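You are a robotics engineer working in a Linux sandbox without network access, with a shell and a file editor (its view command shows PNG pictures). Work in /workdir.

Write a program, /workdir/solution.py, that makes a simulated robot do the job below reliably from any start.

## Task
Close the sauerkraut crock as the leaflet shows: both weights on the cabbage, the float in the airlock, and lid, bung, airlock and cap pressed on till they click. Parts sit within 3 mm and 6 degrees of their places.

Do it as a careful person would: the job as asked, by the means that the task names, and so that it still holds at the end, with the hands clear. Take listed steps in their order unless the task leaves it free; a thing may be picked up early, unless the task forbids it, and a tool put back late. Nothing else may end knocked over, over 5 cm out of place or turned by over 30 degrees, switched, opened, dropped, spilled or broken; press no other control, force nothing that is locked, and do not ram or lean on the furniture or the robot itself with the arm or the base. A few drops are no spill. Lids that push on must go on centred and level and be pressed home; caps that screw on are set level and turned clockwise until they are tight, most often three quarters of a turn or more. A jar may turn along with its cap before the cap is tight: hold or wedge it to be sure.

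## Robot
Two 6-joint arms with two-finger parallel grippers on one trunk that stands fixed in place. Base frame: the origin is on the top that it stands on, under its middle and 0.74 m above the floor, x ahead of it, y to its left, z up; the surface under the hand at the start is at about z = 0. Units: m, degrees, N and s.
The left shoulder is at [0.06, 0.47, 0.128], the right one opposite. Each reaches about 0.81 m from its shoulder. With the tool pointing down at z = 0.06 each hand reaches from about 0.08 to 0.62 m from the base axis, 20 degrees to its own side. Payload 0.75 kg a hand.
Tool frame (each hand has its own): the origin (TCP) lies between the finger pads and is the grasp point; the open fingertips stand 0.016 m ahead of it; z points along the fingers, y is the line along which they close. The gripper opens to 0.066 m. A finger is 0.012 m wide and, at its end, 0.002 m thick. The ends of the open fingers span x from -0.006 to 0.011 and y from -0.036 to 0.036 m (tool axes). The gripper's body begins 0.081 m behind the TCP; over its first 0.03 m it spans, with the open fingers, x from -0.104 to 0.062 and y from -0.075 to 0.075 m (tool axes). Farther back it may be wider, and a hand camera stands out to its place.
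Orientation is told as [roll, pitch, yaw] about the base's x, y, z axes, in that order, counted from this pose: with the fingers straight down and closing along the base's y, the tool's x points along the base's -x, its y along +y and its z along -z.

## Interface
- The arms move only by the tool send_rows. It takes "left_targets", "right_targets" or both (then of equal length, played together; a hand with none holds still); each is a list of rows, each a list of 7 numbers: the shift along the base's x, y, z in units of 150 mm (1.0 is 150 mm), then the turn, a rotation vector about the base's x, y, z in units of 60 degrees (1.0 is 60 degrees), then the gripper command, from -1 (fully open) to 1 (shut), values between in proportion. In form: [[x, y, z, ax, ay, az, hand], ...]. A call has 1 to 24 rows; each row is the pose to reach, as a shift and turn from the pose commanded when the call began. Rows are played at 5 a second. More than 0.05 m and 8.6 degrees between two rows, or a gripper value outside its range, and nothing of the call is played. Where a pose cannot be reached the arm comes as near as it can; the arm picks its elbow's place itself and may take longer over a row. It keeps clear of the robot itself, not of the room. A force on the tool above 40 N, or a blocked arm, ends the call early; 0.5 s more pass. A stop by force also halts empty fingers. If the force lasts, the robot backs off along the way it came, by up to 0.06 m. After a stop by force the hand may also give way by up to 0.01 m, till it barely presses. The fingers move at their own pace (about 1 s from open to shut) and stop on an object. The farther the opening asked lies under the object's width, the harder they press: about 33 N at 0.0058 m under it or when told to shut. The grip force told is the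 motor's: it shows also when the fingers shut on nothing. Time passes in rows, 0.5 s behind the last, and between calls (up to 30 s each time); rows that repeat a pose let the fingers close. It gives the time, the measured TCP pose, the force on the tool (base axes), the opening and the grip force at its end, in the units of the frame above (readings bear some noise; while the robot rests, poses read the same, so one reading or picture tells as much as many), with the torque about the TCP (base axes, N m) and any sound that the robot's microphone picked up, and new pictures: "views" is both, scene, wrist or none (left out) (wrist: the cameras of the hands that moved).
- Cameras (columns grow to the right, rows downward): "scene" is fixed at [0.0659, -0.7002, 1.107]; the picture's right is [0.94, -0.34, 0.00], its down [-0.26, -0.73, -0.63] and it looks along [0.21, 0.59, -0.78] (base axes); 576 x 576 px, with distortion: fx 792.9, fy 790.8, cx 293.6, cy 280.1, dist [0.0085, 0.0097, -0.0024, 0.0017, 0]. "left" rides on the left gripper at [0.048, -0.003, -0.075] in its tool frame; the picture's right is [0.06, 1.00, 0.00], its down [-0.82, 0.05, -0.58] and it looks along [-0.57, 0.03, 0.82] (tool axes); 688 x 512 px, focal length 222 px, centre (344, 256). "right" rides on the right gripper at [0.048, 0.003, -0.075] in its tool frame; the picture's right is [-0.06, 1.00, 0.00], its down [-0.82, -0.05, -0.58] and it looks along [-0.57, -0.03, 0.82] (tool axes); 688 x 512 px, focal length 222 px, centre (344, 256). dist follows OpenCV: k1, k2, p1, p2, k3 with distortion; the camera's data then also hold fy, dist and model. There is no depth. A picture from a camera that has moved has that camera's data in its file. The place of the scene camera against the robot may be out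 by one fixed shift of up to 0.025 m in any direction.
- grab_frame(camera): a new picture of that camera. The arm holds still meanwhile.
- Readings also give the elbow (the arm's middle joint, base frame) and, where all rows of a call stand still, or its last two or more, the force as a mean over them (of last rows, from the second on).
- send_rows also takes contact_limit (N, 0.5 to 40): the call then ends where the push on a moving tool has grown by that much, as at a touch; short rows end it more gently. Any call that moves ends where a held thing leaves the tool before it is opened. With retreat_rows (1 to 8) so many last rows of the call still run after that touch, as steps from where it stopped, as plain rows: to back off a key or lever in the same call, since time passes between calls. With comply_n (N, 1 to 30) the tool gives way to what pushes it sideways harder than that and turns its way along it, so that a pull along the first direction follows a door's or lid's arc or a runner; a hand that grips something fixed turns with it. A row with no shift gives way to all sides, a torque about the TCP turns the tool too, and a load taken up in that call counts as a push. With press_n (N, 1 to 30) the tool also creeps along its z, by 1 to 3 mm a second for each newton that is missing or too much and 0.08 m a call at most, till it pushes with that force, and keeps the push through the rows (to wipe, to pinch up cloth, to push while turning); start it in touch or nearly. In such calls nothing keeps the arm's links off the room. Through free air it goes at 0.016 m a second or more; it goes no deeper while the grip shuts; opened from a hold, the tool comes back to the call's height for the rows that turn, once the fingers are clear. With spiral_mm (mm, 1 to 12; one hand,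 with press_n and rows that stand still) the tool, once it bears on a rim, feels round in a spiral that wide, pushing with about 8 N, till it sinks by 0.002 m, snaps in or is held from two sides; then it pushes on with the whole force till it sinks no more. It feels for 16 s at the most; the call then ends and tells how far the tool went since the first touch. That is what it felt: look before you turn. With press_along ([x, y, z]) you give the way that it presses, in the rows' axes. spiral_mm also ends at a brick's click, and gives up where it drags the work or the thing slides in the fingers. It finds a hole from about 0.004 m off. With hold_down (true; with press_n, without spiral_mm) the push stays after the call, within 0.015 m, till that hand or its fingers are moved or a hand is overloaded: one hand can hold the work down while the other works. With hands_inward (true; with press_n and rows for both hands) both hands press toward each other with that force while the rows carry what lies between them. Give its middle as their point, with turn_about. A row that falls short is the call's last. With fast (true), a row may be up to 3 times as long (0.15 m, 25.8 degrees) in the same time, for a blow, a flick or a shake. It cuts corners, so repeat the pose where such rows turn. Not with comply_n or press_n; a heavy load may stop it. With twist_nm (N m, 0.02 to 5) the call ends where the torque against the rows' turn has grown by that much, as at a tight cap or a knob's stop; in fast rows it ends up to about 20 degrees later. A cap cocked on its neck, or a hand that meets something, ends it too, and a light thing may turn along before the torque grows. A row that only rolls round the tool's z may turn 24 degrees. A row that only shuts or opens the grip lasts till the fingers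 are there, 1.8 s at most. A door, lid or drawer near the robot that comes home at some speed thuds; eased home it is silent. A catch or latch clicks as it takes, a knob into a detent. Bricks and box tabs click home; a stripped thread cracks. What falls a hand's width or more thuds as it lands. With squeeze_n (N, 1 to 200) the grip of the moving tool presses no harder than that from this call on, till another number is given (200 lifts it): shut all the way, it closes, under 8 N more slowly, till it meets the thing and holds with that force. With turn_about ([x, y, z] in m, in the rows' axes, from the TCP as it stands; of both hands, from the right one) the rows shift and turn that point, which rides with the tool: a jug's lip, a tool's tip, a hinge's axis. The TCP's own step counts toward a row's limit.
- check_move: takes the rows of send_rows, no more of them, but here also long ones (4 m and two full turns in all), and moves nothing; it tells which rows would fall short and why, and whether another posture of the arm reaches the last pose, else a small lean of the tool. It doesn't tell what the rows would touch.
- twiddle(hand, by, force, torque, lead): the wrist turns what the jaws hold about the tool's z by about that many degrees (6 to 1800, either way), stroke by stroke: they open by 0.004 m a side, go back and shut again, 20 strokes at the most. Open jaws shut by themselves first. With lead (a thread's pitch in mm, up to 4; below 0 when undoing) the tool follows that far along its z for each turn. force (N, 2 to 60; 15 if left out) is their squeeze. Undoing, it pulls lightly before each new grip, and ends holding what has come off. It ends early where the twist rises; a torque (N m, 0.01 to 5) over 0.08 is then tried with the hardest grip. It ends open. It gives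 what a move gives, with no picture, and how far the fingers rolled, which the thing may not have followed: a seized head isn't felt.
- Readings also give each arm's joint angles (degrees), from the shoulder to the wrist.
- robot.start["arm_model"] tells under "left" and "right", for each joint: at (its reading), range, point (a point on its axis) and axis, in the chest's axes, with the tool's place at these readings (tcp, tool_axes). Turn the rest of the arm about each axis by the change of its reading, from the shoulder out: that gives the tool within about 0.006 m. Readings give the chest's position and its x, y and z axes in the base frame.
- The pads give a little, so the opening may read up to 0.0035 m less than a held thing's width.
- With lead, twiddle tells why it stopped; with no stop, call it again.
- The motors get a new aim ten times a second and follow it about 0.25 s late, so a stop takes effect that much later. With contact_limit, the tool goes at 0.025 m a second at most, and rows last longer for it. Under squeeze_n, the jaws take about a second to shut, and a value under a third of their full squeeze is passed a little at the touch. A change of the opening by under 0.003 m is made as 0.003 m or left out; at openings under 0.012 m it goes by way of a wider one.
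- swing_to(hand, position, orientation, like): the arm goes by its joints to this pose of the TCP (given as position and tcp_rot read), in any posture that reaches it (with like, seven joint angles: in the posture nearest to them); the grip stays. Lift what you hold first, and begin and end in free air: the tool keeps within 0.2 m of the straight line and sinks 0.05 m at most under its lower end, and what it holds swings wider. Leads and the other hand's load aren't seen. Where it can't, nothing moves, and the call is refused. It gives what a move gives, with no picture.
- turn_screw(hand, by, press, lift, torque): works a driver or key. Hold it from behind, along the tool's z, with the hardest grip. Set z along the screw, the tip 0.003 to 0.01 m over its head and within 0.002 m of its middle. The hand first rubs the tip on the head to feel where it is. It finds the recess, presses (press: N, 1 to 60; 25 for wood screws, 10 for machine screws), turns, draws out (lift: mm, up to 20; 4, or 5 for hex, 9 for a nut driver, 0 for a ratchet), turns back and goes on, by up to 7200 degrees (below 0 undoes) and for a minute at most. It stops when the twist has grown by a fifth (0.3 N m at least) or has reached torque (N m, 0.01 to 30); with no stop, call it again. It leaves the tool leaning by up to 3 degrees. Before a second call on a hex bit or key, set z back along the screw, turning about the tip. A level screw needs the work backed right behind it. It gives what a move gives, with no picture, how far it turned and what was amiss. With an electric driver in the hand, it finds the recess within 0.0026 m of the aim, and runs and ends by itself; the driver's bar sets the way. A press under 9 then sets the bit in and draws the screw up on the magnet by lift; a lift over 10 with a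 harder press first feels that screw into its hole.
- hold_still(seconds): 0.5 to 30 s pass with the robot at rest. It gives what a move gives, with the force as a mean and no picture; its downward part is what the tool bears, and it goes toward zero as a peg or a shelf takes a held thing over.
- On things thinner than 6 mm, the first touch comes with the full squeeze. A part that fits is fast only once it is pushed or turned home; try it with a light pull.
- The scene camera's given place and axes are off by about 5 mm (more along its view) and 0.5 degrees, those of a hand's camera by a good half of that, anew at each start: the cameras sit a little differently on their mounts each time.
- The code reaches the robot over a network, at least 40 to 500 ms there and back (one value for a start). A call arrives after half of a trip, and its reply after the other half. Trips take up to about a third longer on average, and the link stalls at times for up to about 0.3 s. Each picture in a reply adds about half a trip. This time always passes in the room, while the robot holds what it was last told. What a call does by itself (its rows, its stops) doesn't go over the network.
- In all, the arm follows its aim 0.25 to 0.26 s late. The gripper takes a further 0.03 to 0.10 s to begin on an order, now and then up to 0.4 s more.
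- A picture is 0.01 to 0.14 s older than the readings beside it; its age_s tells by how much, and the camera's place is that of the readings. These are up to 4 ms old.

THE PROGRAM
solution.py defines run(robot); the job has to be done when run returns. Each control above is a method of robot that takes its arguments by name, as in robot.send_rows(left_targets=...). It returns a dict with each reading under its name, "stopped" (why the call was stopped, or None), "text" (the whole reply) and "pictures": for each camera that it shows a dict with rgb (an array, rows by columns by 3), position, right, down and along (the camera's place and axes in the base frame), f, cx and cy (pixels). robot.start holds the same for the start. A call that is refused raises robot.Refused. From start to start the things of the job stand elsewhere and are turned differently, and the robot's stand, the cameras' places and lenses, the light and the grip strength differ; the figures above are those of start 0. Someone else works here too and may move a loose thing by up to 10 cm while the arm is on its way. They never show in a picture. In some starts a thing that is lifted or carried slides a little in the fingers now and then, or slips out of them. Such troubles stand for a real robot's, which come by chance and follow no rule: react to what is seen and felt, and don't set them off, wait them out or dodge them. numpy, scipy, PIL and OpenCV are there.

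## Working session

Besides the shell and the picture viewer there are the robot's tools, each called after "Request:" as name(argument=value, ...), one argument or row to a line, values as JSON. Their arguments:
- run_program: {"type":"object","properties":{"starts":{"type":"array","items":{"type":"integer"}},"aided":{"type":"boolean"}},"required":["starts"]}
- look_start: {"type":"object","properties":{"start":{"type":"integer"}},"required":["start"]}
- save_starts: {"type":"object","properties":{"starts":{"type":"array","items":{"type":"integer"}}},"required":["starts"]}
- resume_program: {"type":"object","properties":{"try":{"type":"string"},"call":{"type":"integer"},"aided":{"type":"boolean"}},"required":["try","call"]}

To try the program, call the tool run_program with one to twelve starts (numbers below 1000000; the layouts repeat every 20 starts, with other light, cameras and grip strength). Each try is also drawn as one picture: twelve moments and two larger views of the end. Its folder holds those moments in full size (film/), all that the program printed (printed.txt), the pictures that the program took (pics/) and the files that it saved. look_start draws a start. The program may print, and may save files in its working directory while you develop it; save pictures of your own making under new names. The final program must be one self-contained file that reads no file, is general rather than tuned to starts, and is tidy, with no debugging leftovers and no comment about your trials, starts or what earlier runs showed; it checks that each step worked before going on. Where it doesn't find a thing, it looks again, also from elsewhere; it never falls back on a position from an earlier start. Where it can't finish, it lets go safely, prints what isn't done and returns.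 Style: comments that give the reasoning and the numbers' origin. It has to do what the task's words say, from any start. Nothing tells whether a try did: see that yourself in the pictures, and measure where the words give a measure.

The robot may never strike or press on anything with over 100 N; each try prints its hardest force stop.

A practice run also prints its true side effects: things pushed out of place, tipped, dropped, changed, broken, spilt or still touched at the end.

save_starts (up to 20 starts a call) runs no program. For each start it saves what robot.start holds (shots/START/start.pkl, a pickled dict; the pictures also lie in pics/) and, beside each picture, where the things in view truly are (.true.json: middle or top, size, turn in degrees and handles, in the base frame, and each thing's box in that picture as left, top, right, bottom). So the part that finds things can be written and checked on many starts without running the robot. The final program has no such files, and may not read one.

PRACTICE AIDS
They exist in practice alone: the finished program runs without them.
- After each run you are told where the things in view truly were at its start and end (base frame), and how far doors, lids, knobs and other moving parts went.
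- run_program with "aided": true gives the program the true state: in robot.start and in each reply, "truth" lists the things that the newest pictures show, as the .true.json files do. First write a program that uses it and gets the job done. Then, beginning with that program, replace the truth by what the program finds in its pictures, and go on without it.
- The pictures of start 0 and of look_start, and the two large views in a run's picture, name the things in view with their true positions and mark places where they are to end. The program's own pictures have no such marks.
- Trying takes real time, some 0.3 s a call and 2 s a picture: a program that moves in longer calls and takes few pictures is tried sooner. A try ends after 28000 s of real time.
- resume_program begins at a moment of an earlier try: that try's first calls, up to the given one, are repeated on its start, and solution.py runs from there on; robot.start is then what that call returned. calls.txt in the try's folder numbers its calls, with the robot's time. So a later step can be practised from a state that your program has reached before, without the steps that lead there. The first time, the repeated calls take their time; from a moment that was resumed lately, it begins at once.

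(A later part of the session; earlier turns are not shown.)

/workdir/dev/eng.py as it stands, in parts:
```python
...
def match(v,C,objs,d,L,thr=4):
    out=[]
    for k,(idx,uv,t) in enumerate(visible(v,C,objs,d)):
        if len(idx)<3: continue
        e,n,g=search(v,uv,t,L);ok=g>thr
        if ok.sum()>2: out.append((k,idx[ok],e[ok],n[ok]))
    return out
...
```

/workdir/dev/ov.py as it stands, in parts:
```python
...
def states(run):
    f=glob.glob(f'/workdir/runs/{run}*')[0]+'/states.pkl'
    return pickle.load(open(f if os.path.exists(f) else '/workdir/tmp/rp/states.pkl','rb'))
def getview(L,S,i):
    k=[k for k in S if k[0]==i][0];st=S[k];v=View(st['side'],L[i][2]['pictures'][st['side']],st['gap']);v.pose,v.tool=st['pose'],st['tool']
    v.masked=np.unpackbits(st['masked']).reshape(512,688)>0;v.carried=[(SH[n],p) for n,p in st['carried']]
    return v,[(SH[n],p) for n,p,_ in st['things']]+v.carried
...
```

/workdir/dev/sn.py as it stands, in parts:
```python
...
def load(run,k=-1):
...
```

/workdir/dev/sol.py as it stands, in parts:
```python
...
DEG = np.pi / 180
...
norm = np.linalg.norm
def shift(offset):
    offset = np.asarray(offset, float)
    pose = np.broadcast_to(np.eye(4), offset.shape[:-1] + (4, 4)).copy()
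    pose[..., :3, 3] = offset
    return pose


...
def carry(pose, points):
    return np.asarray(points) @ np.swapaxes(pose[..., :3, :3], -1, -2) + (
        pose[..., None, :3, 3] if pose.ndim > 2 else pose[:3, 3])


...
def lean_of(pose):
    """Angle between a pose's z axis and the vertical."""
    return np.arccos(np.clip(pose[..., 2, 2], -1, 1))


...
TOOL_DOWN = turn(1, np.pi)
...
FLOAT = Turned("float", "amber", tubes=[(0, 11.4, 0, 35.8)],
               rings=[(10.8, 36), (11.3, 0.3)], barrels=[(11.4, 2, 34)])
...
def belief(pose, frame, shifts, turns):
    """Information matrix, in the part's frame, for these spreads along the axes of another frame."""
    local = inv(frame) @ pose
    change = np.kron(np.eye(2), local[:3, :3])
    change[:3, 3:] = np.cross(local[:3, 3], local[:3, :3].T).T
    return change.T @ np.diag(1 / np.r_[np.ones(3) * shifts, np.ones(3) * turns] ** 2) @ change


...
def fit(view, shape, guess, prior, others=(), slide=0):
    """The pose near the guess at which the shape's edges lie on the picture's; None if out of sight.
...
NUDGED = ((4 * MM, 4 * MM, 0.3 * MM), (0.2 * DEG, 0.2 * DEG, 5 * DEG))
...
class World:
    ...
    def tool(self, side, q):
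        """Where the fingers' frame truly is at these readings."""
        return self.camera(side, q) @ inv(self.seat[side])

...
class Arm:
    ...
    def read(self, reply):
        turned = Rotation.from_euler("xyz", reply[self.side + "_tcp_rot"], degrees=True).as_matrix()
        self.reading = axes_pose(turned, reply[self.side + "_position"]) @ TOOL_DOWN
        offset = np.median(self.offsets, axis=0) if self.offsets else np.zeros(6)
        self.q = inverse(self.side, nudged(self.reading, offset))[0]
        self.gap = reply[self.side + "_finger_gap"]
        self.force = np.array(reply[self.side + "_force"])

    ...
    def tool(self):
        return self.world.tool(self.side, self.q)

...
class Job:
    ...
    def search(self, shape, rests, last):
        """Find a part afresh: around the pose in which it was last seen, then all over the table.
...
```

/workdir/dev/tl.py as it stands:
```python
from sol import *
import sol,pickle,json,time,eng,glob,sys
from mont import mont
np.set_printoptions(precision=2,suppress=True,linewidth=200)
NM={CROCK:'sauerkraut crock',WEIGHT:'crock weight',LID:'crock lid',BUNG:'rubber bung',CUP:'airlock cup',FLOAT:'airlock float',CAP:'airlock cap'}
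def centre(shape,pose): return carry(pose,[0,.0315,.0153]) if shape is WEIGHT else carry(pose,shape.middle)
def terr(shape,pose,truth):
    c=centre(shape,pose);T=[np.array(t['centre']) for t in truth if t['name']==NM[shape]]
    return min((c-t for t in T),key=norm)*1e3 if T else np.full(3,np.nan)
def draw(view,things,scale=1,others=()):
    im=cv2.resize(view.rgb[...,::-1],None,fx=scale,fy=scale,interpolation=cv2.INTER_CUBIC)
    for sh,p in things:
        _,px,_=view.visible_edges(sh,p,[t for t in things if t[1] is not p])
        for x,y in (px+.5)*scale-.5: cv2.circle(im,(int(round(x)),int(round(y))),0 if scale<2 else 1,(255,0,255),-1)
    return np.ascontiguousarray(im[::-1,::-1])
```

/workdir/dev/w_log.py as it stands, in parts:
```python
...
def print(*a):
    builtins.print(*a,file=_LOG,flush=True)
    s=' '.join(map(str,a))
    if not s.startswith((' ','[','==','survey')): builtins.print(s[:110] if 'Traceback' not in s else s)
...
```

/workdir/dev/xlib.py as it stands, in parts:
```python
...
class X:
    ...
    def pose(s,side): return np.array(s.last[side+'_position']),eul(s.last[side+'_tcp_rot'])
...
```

View /workdir/tmp/m.png

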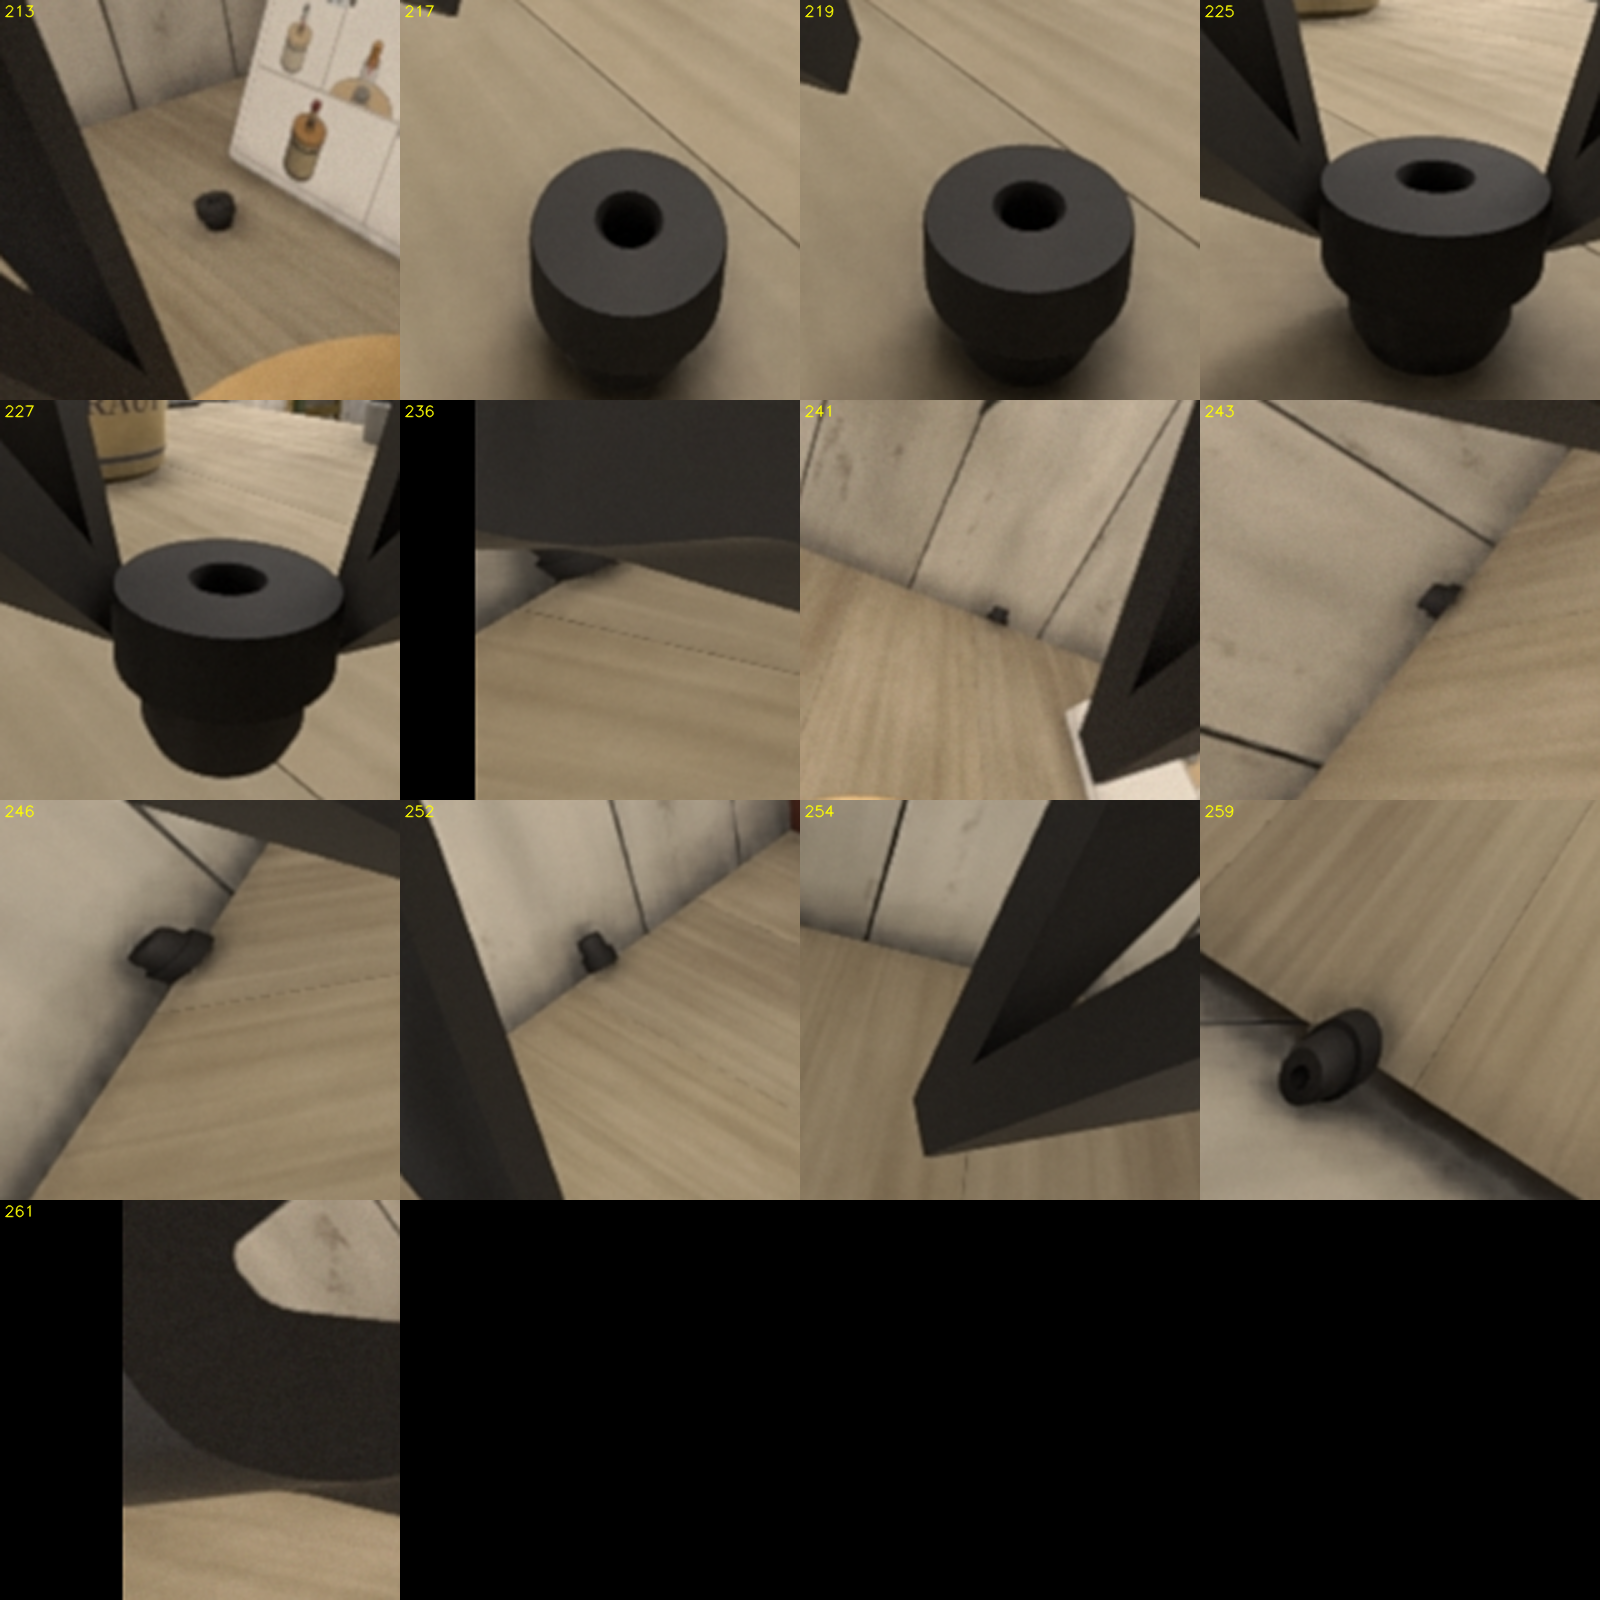

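```bash
cd /workdir/dev; grep -A32 "DROP bung" ../runs/027_start305/detail.txt | cut -c1-220; echo; grep -A14 "DROP float" ../runs/027_start305/detail.txt | cut -c1-220;  echo; grep -A24 "DROP float" ../runs/027_start300/detail.txt | cut -c1-220; echo; grep -B8 -A6 "other way round" ../runs/027_start336/detail.txt | cut -c1-220; grep -B4 -A4 "float isn't" ../runs/027_start336/detail.txt ../runs/027_start300/detail.txt| cut -c1-220
```

```text
DROP bung at [215. -31. 216.] tilt 0
Setback: the left arm was stopped: the held thing left the tool
   found [195..236] bung level [229. -13. 163.] err[  3.4   1.2 -13.3] tilt 0.0/0
   sits bung False [14.7 18.3  0.5]mm [0. 0. 0.]deg
== take bung right  2.2 lean 15 at [229. -13. 163.] to [215. -31. 149.]
   relocate bung [-3.  -4.1 13.8]mm [-0.2  0.3  0. ]deg
[239] t491 look r gap 60.1 | bung err[  1.5  -2.1 -13.8] tilt 0.0/0 sup 0.86
[241] t493 look r gap 60.1 | bung err[  1.5  -2.1 -13.9] tilt 0.0/0 sup None
Setback: the bung isn't where it was
   found [245..284] bung level [229. -13. 163.] err[  2.8   1.1 -13.3] tilt 0.0/0
   sits bung False [14.1 18.5  0.5]mm [ 0.  0. -0.]deg
== take bung right  2.5 lean 15 at [229. -13. 163.] to [215. -31. 149.]
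   relocate bung [-2.4 -4.1 12. ]mm [ 0.1 -0.2 -0. ]deg
[288] t632 look r gap 60.1 | bung err[  0.3  -3.  -14. ] tilt 0.0/0 sup None
Setback: the bung isn't where it was
   found [292..295] bung level [230. -10. 162.] err[  3.5   3.8 -13.7] tilt 0.0/0
   sits bung False [14.9 21.2  0.2]mm [-0.  0.  0.]deg
== take bung right  2.8 lean 8 at [230. -10. 162.] to [215. -31. 149.]
   relocate bung [-2.8 -6.8 13.7]mm [-0.1 -0.3  0. ]deg
[299] t660 look r gap 60.1 | bung err[ -0.5  -2.3 -13.8] tilt 0.0/0 sup 0.98
   relocate bung [ 1.4 -1.  14.4]mm [-0.4 -0.4 -0. ]deg
[301] t662 look r gap 60.1 | bung err[ -0.1  -2.4 -13.8] tilt 0.0/0 sup 0.94
   lower -0.4 from [ 0.1 -0.3 31.1] via [-0.2 -0.1 22.9] [-1.  -0.5 15.7] [-0.6 -0.1  4.9] [-0.6  0.3  2.6] [ 1.1 -0.6 -0.5] [ 0.3 -0.1 -0.4] ang [-0.1 -0.2  0.2] F[ 4.8 11.4  3.5]
[311] t676 look r gap 33.0 | held bung err[-0.6 -2.9 -0.8] tilt 0.5/0 sup 0.74 slid [ 0.3 -0.2  0.4]mm [-0. -0. -0.]deg
== aside bung
[314] t685 look r gap 33.0 | held bung err[-0.6 -2.4 -0.5] tilt 7.2/7 sup 0.74 slid [ 1.9 -1.7 -0.1]mm [-4.5 -5.4  0. ]deg
   lower 0.4 from [-1.6 -1.4 30.5] via [-1.  -0.8 24.3] [-0.3  0.  16.3] [-0.7 -0.   7.9] [-0.2  0.7  2.3] [-0.   0.9  0.4] ang [-0.5  0.5 -0.1] F[0.3 1.7 2.6]
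[323] t698 look r gap 66.0 | bung err[-1.6 -2.7  0.2] tilt 0.2/0 sup 0.96
== take bung right  1.6 lean 8 at [ 179. -261.   13.] to [215. -31. 149.]
[326] t703 look r gap 60.1 | bung err[-1.3 -2.6  0.2] tilt 0.2/0 sup 0.97
[328] t705 look r gap 60.1 | bung err[-1.2 -2.6  0.2] tilt 0.2/0 sup 0.98
   lower -0.3 from [ 0.6 -0.4 30.3] via [ 0.5 -0.3 21.8] [ 0.1 -0.1 12.5] [0.5 0.3 3.7] [0.3 0.4 1.6] [-0.5 -0.7 -0.3] ang [0.  0.2 0. ] F[0.3 0.3 2.7]
[337] t718 look r gap 33.3 | held bung err[-0.7 -2.5 -0.7] tilt 0.2/0 sup 0.85 slid [-0.1  0.  -0.1]mm [-0. -0.  0.]deg

DROP float at [278.  15. 286.] tilt 1
Setback: the left arm was stopped: the held thing left the tool
   found [433..436] float level [342.  66.  11.] err[ 1.3 -2.6 -0.7] tilt 90.0/90
== take float left  8.4 lean 52 at [342.  66.  11.] to [214. -31. 206.]
[440] t900 look l gap 49.8 | float err[ 0.8 -2.5 -0.4] tilt 90.1/90 sup 0.77
[442] t902 look l gap 49.8 | float err[ 0.5 -2.3 -0.1] tilt 90.2/90 sup 0.8
   lower 0.9 from [ 0.7 -0.4 30. ] via [-1.  -1.  21.8] [-0.6  0.3 12.9] [-0.3  0.   3.2] [-0.1  0.3  0.9] ang [1.  0.7 0. ] F[-1.2  0.1  2.3]
[450] t914 look l gap 22.4 | held float err[-3.1  0.9  1. ] tilt 89.5/90 sup 0.94 slid [-0.   0.1 -0. ]mm [ 0.1 -0.1  0. ]deg
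== insert float at 210.1 q [-80.   9.  84.  22.  55. 145.] lean 38
[454] t928 look l gap 22.4 | crock err[ 0.5 -2.7 -0.5] tilt 0.3/0 sup 0.87 | held float err[-1.  -3.   5.1] tilt 0.6/179 sup 0.96 slid [ 0.6 -0.1  0.2]mm [-0.  -0.3  0. ]deg
   lower 0.6 from [ 0.2 -1.1 33.2] via [-1.1  1.6 27.1] [-1.6  0.2 18.1] [-0.1  0.2  9.9] [-0.2 -0.1  5. ] [1.5 1.3 0.3] [0.9 0.3 0.6] ang [ 0.1 -0.6  0.3] F[ 1.1 -4.9  1.5]
[461] t936 look l gap 22.1 | crock err[ 0.6 -2.8 -0.5] tilt 0.3/0 sup 0.92 | held float err[-0.7 -2.7  5.8] tilt 0.7/179 sup 0.92 slid [0.1 0.  0.1]mm [ 0.  -0.2 -0. ]deg
   lower 8.5 from [ 0.6  0.3 19.8] via [-0.1 -0.3 16.8] [-0.5  0.3  8.5] [-0.1 -0.5  8.5] [ 0.2 -0.6  8.5] ang [-1.2 -0.4 -0.2] F[ 0.2 -4.7  7. ]
   lower -3.7 from [ 0.1 -0.7 16.5] via [ 2.4 -1.9 14.7] [ 2.9 -1.6 12.4] [ 1.9 -0.7  9.8] [0.8 0.1 7.5] [-2.6  0.7 -3.5] [-2.2  0.6 -3.6] [-1.6  0.7 -3.3] [-1.   0.4 -3.5] [-0.8  0.3 -3.7] ang [ 1.1 -2.1  0.4] F[-2.1  2
[478] t965 look l gap 66.0 | float err[  5.   -3.9 -32.1] tilt 0.0/168 sup None

DROP float at [337.  84. 289.] tilt 0
Setback: the left arm was stopped: the held thing left the tool
   found [409..433] float level [461. 314.  11.] err[-1.9 -0.9 -0.6] tilt 89.8/90
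== take float left  6.7 lean 37 at [461. 314.  11.] to [337.  84. 206.]
[437] t846 look l gap 49.9 | float err[-2.  -0.8 -0.5] tilt 90.1/90 sup 0.92
[439] t847 look l gap 49.9 | float err[-2.1 -0.8 -0.5] tilt 90.4/90 sup 0.92
   lower 0.8 from [ 0.3 -0.5 30.3] via [-0.6  0.1 20.4] [-0.6  0.3 11.9] [ 0.2 -0.   4. ] [ 0.3 -0.   0.8] ang [0.3 0.  0.2] F[-0.8  0.8  2.1]
  [446] send_rows: stopped in row 9 (left hand): the held thing left the tool; the commanded pose is now the measured one []
Setback: the left arm was stopped: stopped in row 9 (left hand): the held thing left the tool; the commanded pose is now the measured one
   glide miss [ 3.  -1.1 10. ]mm [-0.6 -1.4 -0.3]deg F[-0.8  0.2 -3. ]
   found [451..455] float level [438. 323.  11.] err[-2.1 -1.3 -0.6] tilt 90.0/90
== take float left  6.5 lean 53 at [438. 323.  11.] to [337.  84. 206.]
[458] t890 look l gap 49.9 | float err[-2.  -1.4 -0.6] tilt 90.4/90 sup 0.95
[460] t892 look l gap 49.9 | float err[-2.1 -1.4 -0.4] tilt 90.6/90 sup 0.83
   lower 0.4 from [-0.7 -1.3 28.8] via [ 0.4  1.1 19.8] [-0.4 -0.5 16.1] [-1.2 -0.   6. ] [-0.1  0.2  1.9] [ 0.  -0.7  0.4] ang [ 0.1  1.3 -0.2] F[ 0.2 -0.1  2.6]
[469] t904 look l gap 22.3 | held float err[-2.1 -0.9 -0.2] tilt 91.2/90 sup 0.76 slid [ 0.2 -0.2 -0.3]mm [ 0.1 -0.1 -0. ]deg
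== insert float at 206.4 q [-63.   1.  95.  26.  55. 139.] lean 39
[473] t919 look l gap 22.3 | crock err[-3.4 -1.6 -0.1] tilt 0.3/0 sup 0.88 | held float err[-4.  -0.5  0.5] tilt 0.4/2 sup 0.90 slid [ 0.3 -0.1 -0. ]mm [ 0.1 -0.2 -0. ]deg
   lower 1.3 from [-0.7  0.6 33.2] via [-0.3 -0.1 24.9] [-0.4  1.2 18.7] [-0.1  0.9  9.5] [-0.4 -1.1  0.4] [0.6 0.1 1.3] [0.6 0.2 1.3] ang [-0.2 -0.7  0.2] F[ 3.  -3.7  2.3]
[480] t927 look l gap 22.3 | crock err[-3.3 -1.6 -0.1] tilt 0.3/0 sup 0.8 | held float err[-2.6 -1.   0.5] tilt 0.9/2 sup 0.95 slid [0.1 0.1 0. ]mm [ 0.2 -0.2  0. ]deg
   lower -0.2 from [ 0.7  0.1 20.2] via [-0.5  0.2 16.6] [-0.5  0.5  9. ] [0.  0.5 4. ] [ 0.5 -0.3 -0.2] ang [-0.6 -0.2 -0.2] F[ 2.4 -5.5  2.8]
   lower 0.7 from [ 0.4 -0.2 11.8] via [0.4 0.5 6.7] [0.8 0.1 0.7] ang [ 0.3  0.1 -0.1] F[ 1.2 -2.5  2.7]
[490] t942 look l gap 66.1 | float err[-3.6 -1.   0.5] tilt 0.2/0 sup 0.88
   sits float True [0.3 0.2 0.2]mm [  0.1   0.1 -30. ]deg
== take cap right  5.2 lean 38 at [565. -54.   7.] to [337.  84. 217.]

[230] t464 look r gap 54.0 | airlock err[ 2.5 -1.  -0.2] tilt 90.2/90 sup 0.91
   lower -3.5 from [ 0.5 -0.6 29.8] via [ 1.  -0.8 21.5] [-0.3 -0.4 10.3] [-0.2 -0.5  4.4] [ 0.1 -0.2  1.9] [-0.5  0.4 -3.5] ang [0.5 0.5 0.3] F[3.8 2.  2.1]
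  [238] send_rows: stopped in row 10 (right hand): the held thing left the tool; the commanded pose is now the measured one []
Setback: the right arm was stopped: stopped in row 10 (right hand): the held thing left the tool; the commanded pose is now the measured one
   glide miss [ 0.2  0.7 15.7]mm [ 0.9 -1.8  0.3]deg F[-0.3 -0.8 -3.4]
   found [243..246] airlock level [ 657. -202.   18.] err[21.5 10.4 -0.5] tilt 90.0/90
== take airlock right  2.9 lean 37 at [ 657. -202.   18.] to [312. -77. 153.]
[250] t505 look r gap 54.0 | airlock err[20.9 10.4 -0.2] tilt 89.9/90 sup 0.87
Setback: the airlock lies the other way round
== take airlock right  5.6 lean 22 at [ 639. -214.   19.] to [ 284. -413.   18.]
[257] t531 look r gap 54.0 | airlock err[ 2.2 -2.   0.1] tilt 90.2/90 sup 0.91
[259] t533 look r gap 54.0 | airlock err[ 2.2 -2.   0.2] tilt 90.2/90 sup 0.95
   lower -3.1 from [-0.9 -0.9 28.2] via [ 0.3 -0.5 20.5] [-0.5 -0.9 10.2] [ 0.2 -0.8  3.7] [ 0.3  1.  -1.1] [-1.8 -0.3 -2.9] [ 0.2  0.7 -3.1] ang [0.5 0.5 0. ] F[4.5 3.  1.4]
[269] t547 look r gap 35.2 | held airlock err[ 2.7 -1.9  0.1] tilt 90.5/90 sup 0.87 slid [ 0.1 -0.   0. ]mm [ 0.1 -0.1  0. ]deg
== aside airlock
../runs/027_start336/detail.txt-[374] t734 look r gap 22.2 | crock err[ 3.8 -1.1 -0.2] tilt 0.1/0 sup 0.89 | held float err[ 3.6  0.1 -1. ] tilt 0.3/1 sup 0.93 slid [ 0.1  0.4 -0.6]mm [ 0.1 -0.1  0. ]deg
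../runs/027_start336/detail.txt-   lower 0.2 from [ 0.8  1.  16.9] via [ 0.3 -0.3 10.6] [0.1 0.1 2.5] [-0.8  0.3  0.2] ang [-0.4  0.4 -0.1] F[3.  8.6 3.9]
../runs/027_start336/detail.txt-   lower 0.3 from [-0.8  0.3  8.2] via [-0.3  0.3  2.4] [-0.8 -0.6  0.3] ang [-0.3  0.3  0.2] F[2.6 7.3 2. ]
../runs/027_start336/detail.txt-[383] t748 look r gap 66.0 | float err[4.8 0.1 0.2] tilt 0.0/0 sup None
../runs/027_start336/detail.txt:Setback: the float isn't where it was
../runs/027_start336/detail.txt-   found [387..411] float level [309. -78. 207.] err[ 2.1 -0.5 -0.3] tilt 0.1/0
../runs/027_start336/detail.txt-   sits float True [-2.7 -0.7 -0.5]mm [ -0.1   0.  -60. ]deg
../runs/027_start336/detail.txt-== take cap right  4.9 lean 15 at [ 424. -283.    7.] to [312. -77. 217.]
../runs/027_start336/detail.txt-[414] t828 look r gap 66.0 | cap err[ 2.8 -0.9 -1.1] tilt 0.4/0 sup 1.0
--
../runs/027_start300/detail.txt-     press [ 0.2 -0.9 -1.6]mm [-0.2 -0.2  0.2]deg F[-0.2  0.9  4.9] gap 35.4
../runs/027_start300/detail.txt-[352] t640 look r gap 66.1 | crock err[-3.5 -1.2 -0.3] tilt 0.1/0 sup 0.91
../runs/027_start300/detail.txt-== take float left  2.6 lean 15 at [203. 469.  18.] to [337.  84. 206.]
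../runs/027_start300/detail.txt-[357] t658 look l gap 49.6 | float err[-29.8 -74.5  -0.4] tilt 0.2/0 sup None
../runs/027_start300/detail.txt:Setback: the float isn't where it was
../runs/027_start300/detail.txt-   found [361..385] float level [231. 542.  18.] err[-1.7 -0.9 -0.1] tilt 0.3/0
../runs/027_start300/detail.txt-== take float left  2.6 lean 15 at [231. 542.  18.] to [337.  84. 206.]
../runs/027_start300/detail.txt-[389] t738 look l gap 49.6 | float err[-1.8 -0.9 -0. ] tilt 0.2/0 sup 0.83
../runs/027_start300/detail.txt-[391] t739 look l gap 49.6 | float err[-1.8 -0.9  0.2] tilt 0.3/0 sup 0.92
```

```bash
cd /workdir/dev; grep -h "gap 6.* | float" ../runs/02[4-7]*/detail.txt | grep -o "sup .*" | awk '{print $2}' | sort | tr '\n' ' '; echo; for r in ../runs/02[4-7]*; do grep -H -B1 "sits float\|float isn't" $r/detail.txt | grep "gap 6" | sed 's/..\/runs\///' | cut -c1-130 | grep "None\|0\.[67]"; done; python3 ov.py 027_start336 383r,383 2 3 220 180 470 440
```

```text
0.63 0.64 0.65 0.67 0.67 0.68 0.7 0.72 0.73 0.73 0.75 0.76 0.77 0.78 0.81 0.81 0.82 0.83 0.83 0.84 0.84 0.86 0.87 0.87 0.88 0.88 0.89 0.92 0.92 0.94 0.94 0.96 0.97 0.99 0.99 1.0 1.0 None None None 
024_start209/detail.txt-[300] t540 look l gap 66.1 | float err[-2.2 -0.7  0.2] tilt 0.0/0 sup 0.96
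024_start210/detail.txt-[337] t655 look l gap 66.0 | float err[ 1.4 -1.4  0.6] tilt 0.1/0 sup 0.72
024_start216/detail.txt-[306] t541 look r gap 66.0 | float err[2.7 0.8 0.2] tilt 0.1/0 sup 0.67
024_start233/detail.txt-[279] t509 look l gap 66.0 | float err[-0.6  0.   0.2] tilt 0.0/0 sup 0.97
024_start255/detail.txt-[335] t686 look l gap 66.1 | float err[-1.9 -0.7  0.4] tilt 0.4/0 sup 0.73
024_start259/detail.txt-[337] t590 look l gap 66.0 | float err[ 2.8 -0.1  0. ] tilt 0.3/0 sup 0.65
024_start278/detail.txt-[319] t526 look l gap 66.0 | float err[-7.3 -0.3  0.5] tilt 0.2/0 sup 0.7
025_start303/detail.txt-[306] t578 look l gap 65.4 | float err[0.6 0.2 0.4] tilt 0.2/0 sup 0.87
025_start307/detail.txt-[268] t508 look l gap 66.0 | float err[1.9 0.8 0.4] tilt 0.2/0 sup 0.67
025_start311/detail.txt-[290] t510 look l gap 66.0 | float err[ 0.6 -1.5  0.2] tilt 0.2/0 sup 0.76
025_start317/detail.txt-[299] t545 look r gap 65.9 | float err[4.8 2.6 0.8] tilt 0.1/0 sup 0.64
026_start328/detail.txt-[295] t682 look l gap 66.1 | float err[-1.6  0.6  0.1] tilt 0.0/0 sup None
026_start330/detail.txt-[271] t474 look l gap 65.9 | float err[ 0.9 -1.3  0.7] tilt 0.1/0 sup 0.83
026_start331/detail.txt-[331] t599 look l gap 65.9 | float err[-0.1 -0.5  0.4] tilt 0.4/0 sup 0.75
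026_start334/detail.txt-[278] t521 look r gap 66.0 | float err[-3.9  1.5  0.1] tilt 0.3/0 sup 0.77
026_start335/detail.txt-[316] t554 look l gap 65.9 | float err[-1.3  0.3  0.3] tilt 0.4/0 sup 0.78
026_start336/detail.txt-[322] t600 look r gap 66.0 | float err[ 4.5 -0.3  0.2] tilt 0.2/0 sup 0.63
026_start339/detail.txt-[309] t624 look l gap 65.9 | float err[ 2.5 -0.8  0.1] tilt 0.1/0 sup 0.68
027_start305/detail.txt-[478] t965 look l gap 66.0 | float err[  5.   -3.9 -32.1] tilt 0.0/168 sup None
027_start305/detail.txt-[627] t1267 look r gap 66.0 | float err[ 0.6 -2.4 -0.2] tilt 0.3/0 sup 0.73
027_start336/detail.txt-[383] t748 look r gap 66.0 | float err[4.8 0.1 0.2] tilt 0.0/0 sup None
```

View /workdir/tmp/m.png

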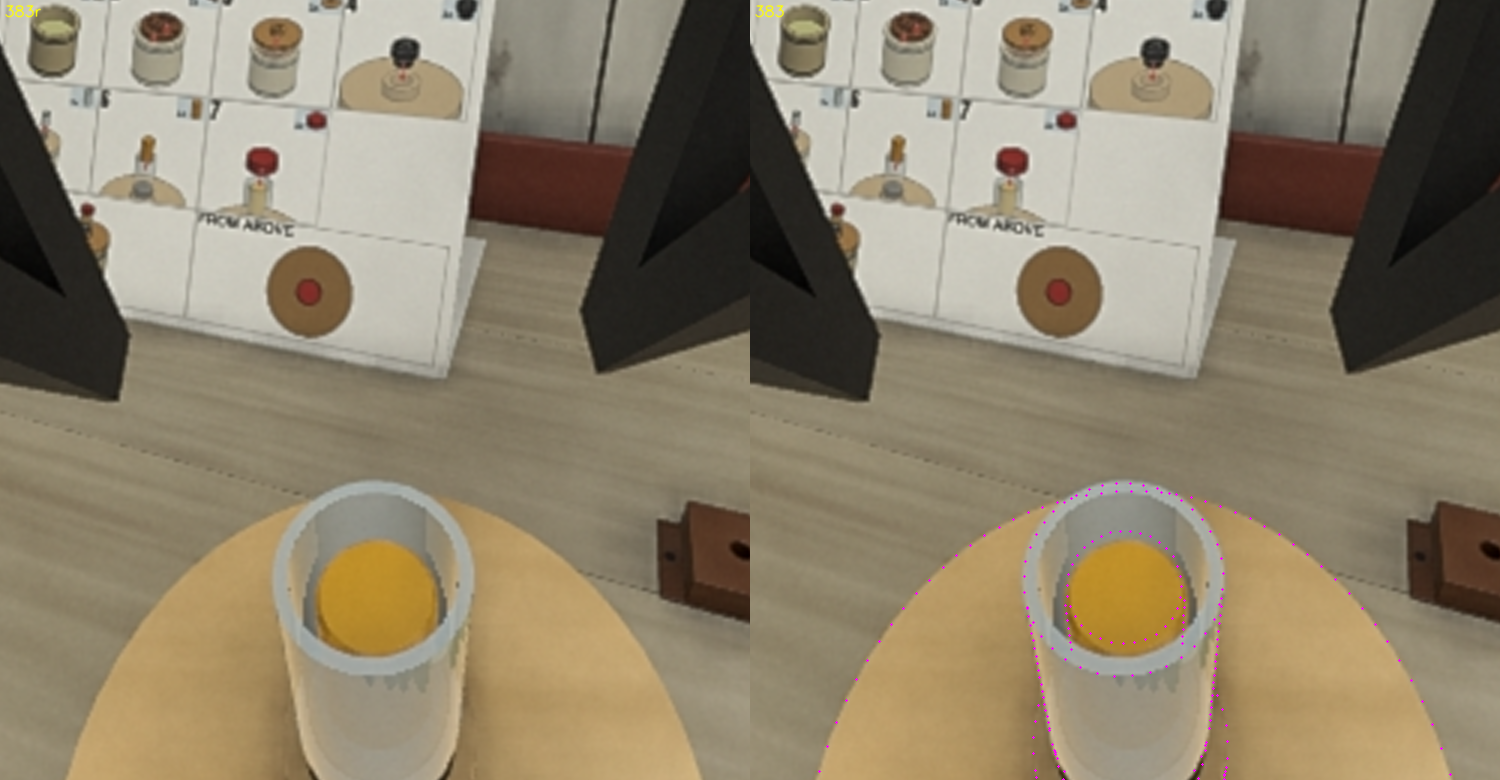

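```bash
cd /workdir/dev; cat > u3.py <<'E'
from sn import *
import ov,os,re
for r in sorted(glob.glob('/workdir/runs/02[4-7]*')):
    if not os.path.exists(r+'/states.pkl'): continue
    t=open(r+'/detail.txt').read().split('\n');run=r.split('/')[-1]
    calls=[int(re.match(r'\[(\d+)\]',a).group(1)) for a,b in zip(t,t[1:]) if re.search(r'gap 6.* \| float',a) and ('sits float' in b or "float isn't" in b)]
    if not calls: continue
    L=pickle.load(open(r+'/log.pkl','rb'));S=ov.states(run)
    for i in calls:
        for p in L[i][2]['pictures'].values(): p['rgb']=cv2.imdecode(p['rgb'],1)[...,::-1].copy()
        v,th=ov.getview(L,S,i);pose=[p for s,p in th if s is FLOAT][0];oth=[(s,p) for s,p in th if s is not FLOAT];s=f'{run} {i} lean {lean_of(v.tool@TOOL_DOWN)/DEG:.0f}'
        cr=[p for s_,p in th if s_.name=='crock'][0];pose=shift(carry(cr,Z*.189))
        for o in ([],oth):
            f=fit(v,FLOAT,pose,belief(pose,shift(carry(pose,FLOAT.middle)),*NUDGED),o,12)
            s+=f' | {f.support:.2f} n{f.seen:.0f} {(f.pose[:3,3]-pose[:3,3])*1e3}' if f else ' | None'
        T={t['name']:np.array(t['centre']) for t in L[i][2]['truth']}
        print(s,'true',(T['airlock float']-T['airlock cup'])*1e3 if 'airlock float' in T and 'airlock cup' in T else None)
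E
python3 u3.py
```

```text
024_start209 300 lean 31 | 0.42 n32 [ 5.44 -0.11  0.03] | 0.54 n33 [3.78 0.32 0.05] true [ 1.  3. 15.]
024_start210 337 lean 16 | 0.74 n66 [-0.95  1.08  0.08] | 0.93 n42 [-0.96  0.93 -0.02] true [-1.  0. 15.]
024_start212 274 lean 30 | 0.84 n31 [-0.11  0.41  0.17] | 0.84 n31 [-0.11  0.41  0.17] true [ 0.  0. 15.]
024_start214 265 lean 38 | 0.82 n46 [-0.08  1.13  0.07] | 0.82 n46 [-0.08  1.13  0.07] true [ 0.  1. 15.]
024_start216 306 lean 31 | 0.68 n74 [-0.9  -1.05 -0.38] | 0.79 n39 [-0.89 -1.42 -0.16] true [ 0. -2. 15.]
024_start233 279 lean 29 | 0.97 n32 [0.1  0.92 0.23] | 0.97 n32 [0.1  0.92 0.23] true [ 1.  1. 15.]
024_start248 349 lean 16 | 0.86 n65 [-1.21  0.2   0.09] | 0.94 n43 [-0.81 -0.01 -0.22] true [-2.  0. 15.]
024_start255 335 lean 25 | 0.72 n72 [-0.44 -0.82  0.01] | 0.73 n43 [-1.05 -0.79  0.29] true [ 0. -1. 15.]
024_start259 337 lean 45 | 0.60 n75 [-0.04  0.23 -0.33] | 0.77 n39 [-0.23  0.28 -0.26] true [ 0.  0. 15.]
024_start278 319 lean 24 | 0.63 n70 [-1.66  1.29  0.15] | 0.86 n40 [-1.88  1.34  0.25] true [-2.  1. 15.]
025_start300 307 lean 16 | 0.81 n46 [-0.78  0.22  0.21] | 0.81 n46 [-0.78  0.22  0.21] true [-1.  0. 15.]
025_start301 303 lean 31 | 0.81 n73 [-0.8   0.29 -0.2 ] | 0.72 n40 [-0.89  0.99  0.27] true [-1.  0. 15.]
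025_start302 277 lean 16 | 0.92 n66 [0.41 0.89 0.01] | 0.97 n43 [ 0.62  0.73 -0.11] true [ 0.  1. 15.]
025_start303 306 lean 16 | 0.85 n66 [-1.27  1.34 -0.02] | 0.91 n41 [-1.05  1.13 -0.23] true [-1.  1. 15.]
025_start304 263 lean 24 | 0.81 n71 [-1.4  -0.13  0.21] | 0.88 n44 [-1.07 -0.66 -0.39] true [-2.  0. 15.]
025_start305 278 lean 24 | 0.87 n70 [-0.43  1.93 -0.02] | 0.81 n40 [-0.62  1.72 -0.17] true [ 0.  1. 15.]
025_start306 274 lean 39 | 0.94 n48 [-0.57 -0.57 -0.19] | 0.94 n48 [-0.57 -0.57 -0.19] true [ 0. -1. 15.]
025_start307 268 lean 23 | 0.69 n69 [-1.5   2.23  0.17] | 0.81 n40 [-1.37  1.94 -0.07] true [-1.  2. 15.]
025_start309 320 lean 24 | 0.82 n69 [-1.29  0.89  0.01] | 0.86 n41 [-1.46  0.77  0.02] true [-1.  1. 15.]
025_start311 290 lean 31 | 0.72 n75 [-0.13  0.74 -0.23] | 0.85 n39 [-0.36  0.92  0.05] true [-1.  1. 15.]
025_start317 299 lean 43 | 0.63 n75 [ 0.98 -0.2  -0.4 ] | 0.79 n38 [ 0.74 -0.55 -0.14] true [ 1. -1. 15.]
026_start328 295 lean 16 | 0.59 n66 [-1.27  1.14  0.13] | 0.82 n41 [-1.16  1.01 -0.01] true [-1.  2. 15.]
026_start330 271 lean 14 | 0.76 n65 [ 0.24 -1.73  0.09] | 0.74 n45 [ 0.13 -1.61  0.2 ] true [ 0. -2. 15.]
026_start331 331 lean 32 | 0.75 n75 [-0.99  0.26 -0.03] | 0.76 n41 [-1.09  0.57  0.19] true [-1.  0. 15.]
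026_start332 276 lean 30 | 0.99 n33 [-0.53  1.39  0.17] | 0.99 n33 [-0.53  1.39  0.17] true [ 0.  2. 15.]
026_start334 278 lean 45 | 0.79 n75 [-0.39  0.82 -0.45] | 0.89 n37 [-0.67  0.63 -0.27] true [ 0.  1. 15.]
026_start335 316 lean 24 | 0.77 n69 [-0.99  1.38  0.09] | 0.77 n41 [-1.43  1.35  0.2 ] true [-1.  1. 15.]
026_start336 322 lean 32 | 0.61 n75 [-0.61 -1.21 -0.17] | 0.78 n40 [-1.49 -0.95  0.06] true [-1. -1. 15.]
026_start338 428 lean 17 | 0.79 n66 [-0.61 -0.02 -0.1 ] | 0.83 n43 [-0.61 -0.13 -0.15] true [ 0.  0. 15.]
026_start339 309 lean 45 | 0.65 n62 [-1.16 -0.01 -0.29] | 0.87 n38 [-1.17  0.11 -0.2 ] true [-1.  0. 15.]
026_start348 328 lean 16 | 0.89 n67 [-1.96 -0.83 -0.36] | 0.97 n43 [-1.65 -1.11 -0.59] true [-2. -1. 15.]
026_start351 307 lean 32 | 0.81 n75 [-1.52  0.09  0.12] | 0.83 n41 [-1.78  0.12  0.18] true [-2.  0. 15.]
027_start300 490 lean 39 | 0.88 n45 [0.48 0.36 0.14] | 0.88 n45 [0.48 0.36 0.14] true [ 0.  0. 15.]
027_start304 295 lean 24 | 0.95 n71 [-1.12 -0.41 -0.19] | 0.98 n44 [-0.9  -0.8  -0.42] true [-2.  0. 15.]
027_start305 478 lean 38 | 0.60 n44 [ 0.99  0.98 -0.08] | 0.60 n44 [ 0.99  0.98 -0.08] true [-5.  1. 47.]
027_start305 627 lean 48 | 0.83 n75 [-0.74  0.44 -0.45] | 0.86 n36 [-0.73  0.84 -0.64] true [-1.  0. 15.]
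027_start333 323 lean 33 | 0.99 n31 [-0.64  0.98  0.1 ] | 0.99 n31 [-0.64  0.98  0.1 ] true [ 1.  1. 15.]
027_start336 383 lean 23 | 0.59 n69 [-1.86 -1.06 -0.01] | 0.84 n40 [-1.84 -1.23 -0.  ] true [-1. -1. 15.]
```

```bash
cd /workdir/dev; cat > u4.py <<'E'
from sn import *
import ov,os,re
A=[]
for r in sorted(glob.glob('/workdir/runs/02[4-7]*')):
    if not os.path.exists(r+'/states.pkl'): continue
    t=open(r+'/detail.txt').read().split('\n');run=r.split('/')[-1]
    calls=[int(re.match(r'\[(\d+)\]',a).group(1)) for a,b in zip(t,t[1:]) if re.search(r'gap 6.* \| float',a) and ('sits float' in b or "float isn't" in b)]
    if not calls: continue
    L=pickle.load(open(r+'/log.pkl','rb'));S=ov.states(run);i=calls[-1]
    prev=max(k for k in S if k[0]<i);st=S[prev];T=lambda j:{t['name']:t for t in L[j][2].get('truth',[])}
    if not st['carried']: continue
    ac=st['tool'][:3,1]*[1,1,0];ac/=norm(ac);al=np.cross(ac,Z);F=np.array([al,ac,Z])
    if al@(st['tool'][:3,3]-st['pose'][:3,3])<0: F[0]*=-1
    cr=[p for n,p,_ in st['things'] if n.startswith('crock')][0];fl=st['carried'][0][1]
    bel=carry(fl,FLOAT.middle)-carry(cr,Z*.192);a=T(prev[0]);tr=np.subtract(a['airlock float']['centre'],a['airlock cup']['centre'])
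    ends=[(np.subtract(T(j)['airlock float']['centre'],T(j)['airlock cup']['centre']),T(j)['airlock float']['tilt']) for j in range(i,len(L)) if L[j][2]['pictures'] and {'airlock float','airlock cup'}<=set(T(j))]
    print(run,prev[1][0],'lean',round(lean_of(st['tool']@TOOL_DOWN)/DEG),'bel-true',F@(bel-tr)*1e3,'after',F@ends[0][0]*1e3,ends[0][1],'last',ends[-1][0]*1e3,ends[-1][1])
    A.append(np.r_[F@(bel-tr),F@ends[0][0]]*1e3)
print(np.mean(A,0),np.std(A,0))
E
python3 u4.py; grep -A12 "insert float" ../runs/024_start209/detail.txt | cut -c1-250
```

```text
024_start209 l lean 28 bel-true [ 2.09  0.39 -3.24] after [ 2.79 -1.49 15.  ] 0 last [ 1.  2. 15.] 0
024_start210 l lean 15 bel-true [ 0.78  1.11 -1.21] after [-0.34 -0.94 15.  ] 0 last [-1.  1. 15.] 0
024_start212 l lean 29 bel-true [-0.23  0.49 -1.21] after [ 0.  0. 15.] 0 last [ 0.  0. 15.] 0
024_start214 l lean 37 bel-true [-1.09 -0.33  0.89] after [-0.86 -0.51 15.  ] 0 last [ 0.  1. 15.] 0
024_start216 r lean 31 bel-true [ 1.19 -0.16 -1.37] after [-1.75 -0.98 15.  ] 0 last [ 0. -2. 15.] 0
024_start233 l lean 29 bel-true [-0.24  0.33  0.41] after [ 0.13 -1.41 15.  ] 0 last [ 1.  1. 15.] 0
024_start248 l lean 16 bel-true [ 1.01  1.65 -1.19] after [-1.73 -1.   15.  ] 0 last [-2.  0. 15.] 0
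024_start255 l lean 23 bel-true [ 0.03  0.6  -1.09] after [ 0.8  -0.59 15.  ] 0 last [ 0. -1. 15.] 0
024_start259 l lean 45 bel-true [ 1.26 -1.22 -0.69] after [ 0.  0. 15.] 0 last [ 0.  0. 15.] 0
024_start278 l lean 23 bel-true [ 0.21  0.54 -1.36] after [-2.17 -0.54 15.  ] 0 last [-2.  1. 15.] 0
025_start300 l lean 15 bel-true [ 0.41 -0.66  2.11] after [ 0.19  0.98 15.  ] 0 last [-1.  0. 15.] 0
025_start301 l lean 31 bel-true [ 0.62  1.15 -0.82] after [-0.47 -0.88 15.  ] 0 last [-1.  0. 15.] 0
025_start302 l lean 16 bel-true [ 0.58  1.8  -0.6 ] after [-0.95  0.32 15.  ] 0 last [ 0.  1. 15.] 0
025_start303 l lean 16 bel-true [ 0.34  0.11 -1.89] after [-1.4  -0.21 15.  ] 0 last [-1.  2. 15.] 0
025_start304 l lean 24 bel-true [ 0.85  0.86 -0.7 ] after [-0.92 -1.78 15.  ] 0 last [-2.  0. 15.] 0
025_start305 l lean 23 bel-true [ 0.74 -0.46 -1.26] after [-0.96  0.29 15.  ] 0 last [ 0.  1. 15.] 0
025_start306 l lean 39 bel-true [-1.27  0.6  -0.33] after [ 0.84  0.54 15.  ] 0 last [ 0. -1. 15.] 0
025_start307 l lean 23 bel-true [ 0.37  0.24 -0.71] after [-2.22 -0.3  15.  ] 0 last [-1.  2. 15.] 0
025_start309 l lean 23 bel-true [ 0.63 -0.1  -0.71] after [-1.38 -0.32 15.  ] 0 last [-1.  1. 15.] 0
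025_start311 l lean 30 bel-true [ 0.73  0.48 -0.5 ] after [-1.25 -0.66 15.  ] 0 last [-1.  1. 15.] 0
025_start317 r lean 43 bel-true [0.41 0.15 0.3 ] after [-0.12 -1.41 15.  ] 0 last [ 1. -1. 15.] 0
026_start328 l lean 16 bel-true [ 2.13  0.78 -1.85] after [-2.18  0.5  15.  ] 0 last [-1.  1. 15.] 0
026_start330 l lean 13 bel-true [-0.52  1.03  0.1 ] after [ 1.83 -0.8  15.  ] 0 last [ 0. -2. 15.] 0
026_start331 l lean 31 bel-true [ 0.34  1.33 -0.38] after [-0.46 -0.89 15.  ] 0 last [-1.  0. 15.] 0
026_start332 l lean 30 bel-true [-0.68  1.17 -0.09] after [ 1.28 -1.54 15.  ] 0 last [ 0.  2. 15.] 0
026_start334 r lean 45 bel-true [ 0.81  0.13 -0.35] after [ 0.94  0.33 15.  ] 0 last [ 0.  1. 15.] 0
026_start335 l lean 23 bel-true [ 0.49 -0.25 -1.22] after [-1.35 -0.42 15.  ] 0 last [-1.  1. 15.] 0
026_start336 r lean 31 bel-true [ 0.83  0.22 -1.41] after [-1.36  0.38 15.  ] 0 last [ 0. -1. 15.] 0
026_start338 l lean 15 bel-true [ 0.06 -0.05 -0.94] after [ 0.  0. 15.] 0 last [ 0.  0. 15.] 0
026_start339 l lean 44 bel-true [-0.12 -0.14 -0.28] after [-0.5  -0.87 15.  ] 0 last [-1.  0. 15.] 0
026_start348 l lean 15 bel-true [ 0.49  0.71 -1.36] after [-0.51 -2.18 15.  ] 0 last [-2. -1. 15.] 0
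026_start351 l lean 31 bel-true [ 1.22  0.78 -0.8 ] after [-0.9  -1.78 15.  ] 0 last [-2.  0. 15.] 0
027_start300 l lean 39 bel-true [ 1.04 -0.76  0.07] after [ 0.  0. 15.] 0 last [ 0.  0. 15.] 0
027_start304 l lean 23 bel-true [ 0.93  0.63 -1.24] after [-0.92 -1.78 15.  ] 0 last [-2.  0. 15.] 0
027_start305 r lean 48 bel-true [ 0.37  0.59 -0.28] after [-0.34  0.94 15.  ] 0 last [ 0.  0. 15.] 0
027_start333 l lean 32 bel-true [ 1.76  2.28 -3.27] after [ 0.12 -1.41 15.  ] 0 last [ 1.  1. 15.] 0
027_start336 r lean 23 bel-true [ 0.18  1.08 -1.26] after [-1.29 -0.57 15.  ] 0 last [-1. -1. 15.] 0
[ 0.51  0.46 -0.8  -0.47 -0.57 15.  ] [0.73 0.72 0.96 1.09 0.8  0.  ]
== insert float at 208.2 q [ -52.   13.   72.   -9.   74. -150.] lean 23
[284] t519 look l gap 22.4 | crock err[-1.6  1.  -0.3] tilt 0.1/0 sup 0.9 | held float err[-2.6  3.  -2.7] tilt 11.2/2 sup 1.00 slid [ 5.6 -2.4 -4.7]mm [-4.3 -7.7  0.1]deg
   lower 0.7 from [ 2.1  4.7 15.5] via [-1.2  2.4 13.4] [-1.5  0.3  5.1] [-0.6  0.3  1.5] [-0.2  0.9  0.7] ang [3.2 1.4 0. ] F[ 6.2 -8.5  4. ]
[289] t525 look l gap 22.4 | crock err[-1.7  1.  -0.3] tilt 0.1/0 sup 0.97 | held float err[-2.4  2.9 -3.1] tilt 3.5/5 sup 1.00 slid [ 0.  -0.   0.1]mm [ 0. -0. -0.]deg
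   lower -0.8 from [-0.2  1.  19.9] via [ 0.5  0.6 14. ] [-1.6  0.8  5.7] [0.6 0.9 2.1] [0.6 0.2 1. ] [ 0.7  0.6 -0.8] ang [0.4 0.5 0. ] F[ 6.2 -7.2  4.1]
   lower -0.4 from [0.7 0.6 9.2] via [ 0.4 -0.2  4.7] [ 0.5  0.1 -0.4] ang [0.1 0.6 0.2] F[ 5.3 -7.2  3.1]
[300] t540 look l gap 66.1 | float err[-2.2 -0.7  0.2] tilt 0.0/0 sup 0.96
   sits float True [0.5 1.7 0. ]mm [ -0.   0. 130.]deg
== take cap right 5.6 lean 38 at [ 478. -234.    6.] to [340.  59. 217.]
[305] t557 look r gap 65.5 | cap err[ 0.1  1.  -1.7] tilt 0.2/0 sup 0.96
[307] t559 look r gap 65.5 | cap err[ 0.1  1.  -1.9] tilt 0.3/0 sup 0.95
   lower -1.9 from [ 0.7 -2.1 28.9] via [ 1.1 -1.7 20.8] [ 0.7 -1.  10.5] [-1.3 -0.2  2.9] [0.1 0.2 1.4] [-1.2  0.1 -1.8] [-1.2  0.1 -1.8] [-1.2  0.1 -1.9] ang [-0.1  0.2  0.1] F[ 2.  -1.8  5.7]
[318] t574 look r gap 42.3 | held cap err[-1.   2.2 -2. ] tilt 1.0/1 sup 0.85 slid [-0.1  0.1  0.1]mm [-0.2 -0.   0. ]deg
```

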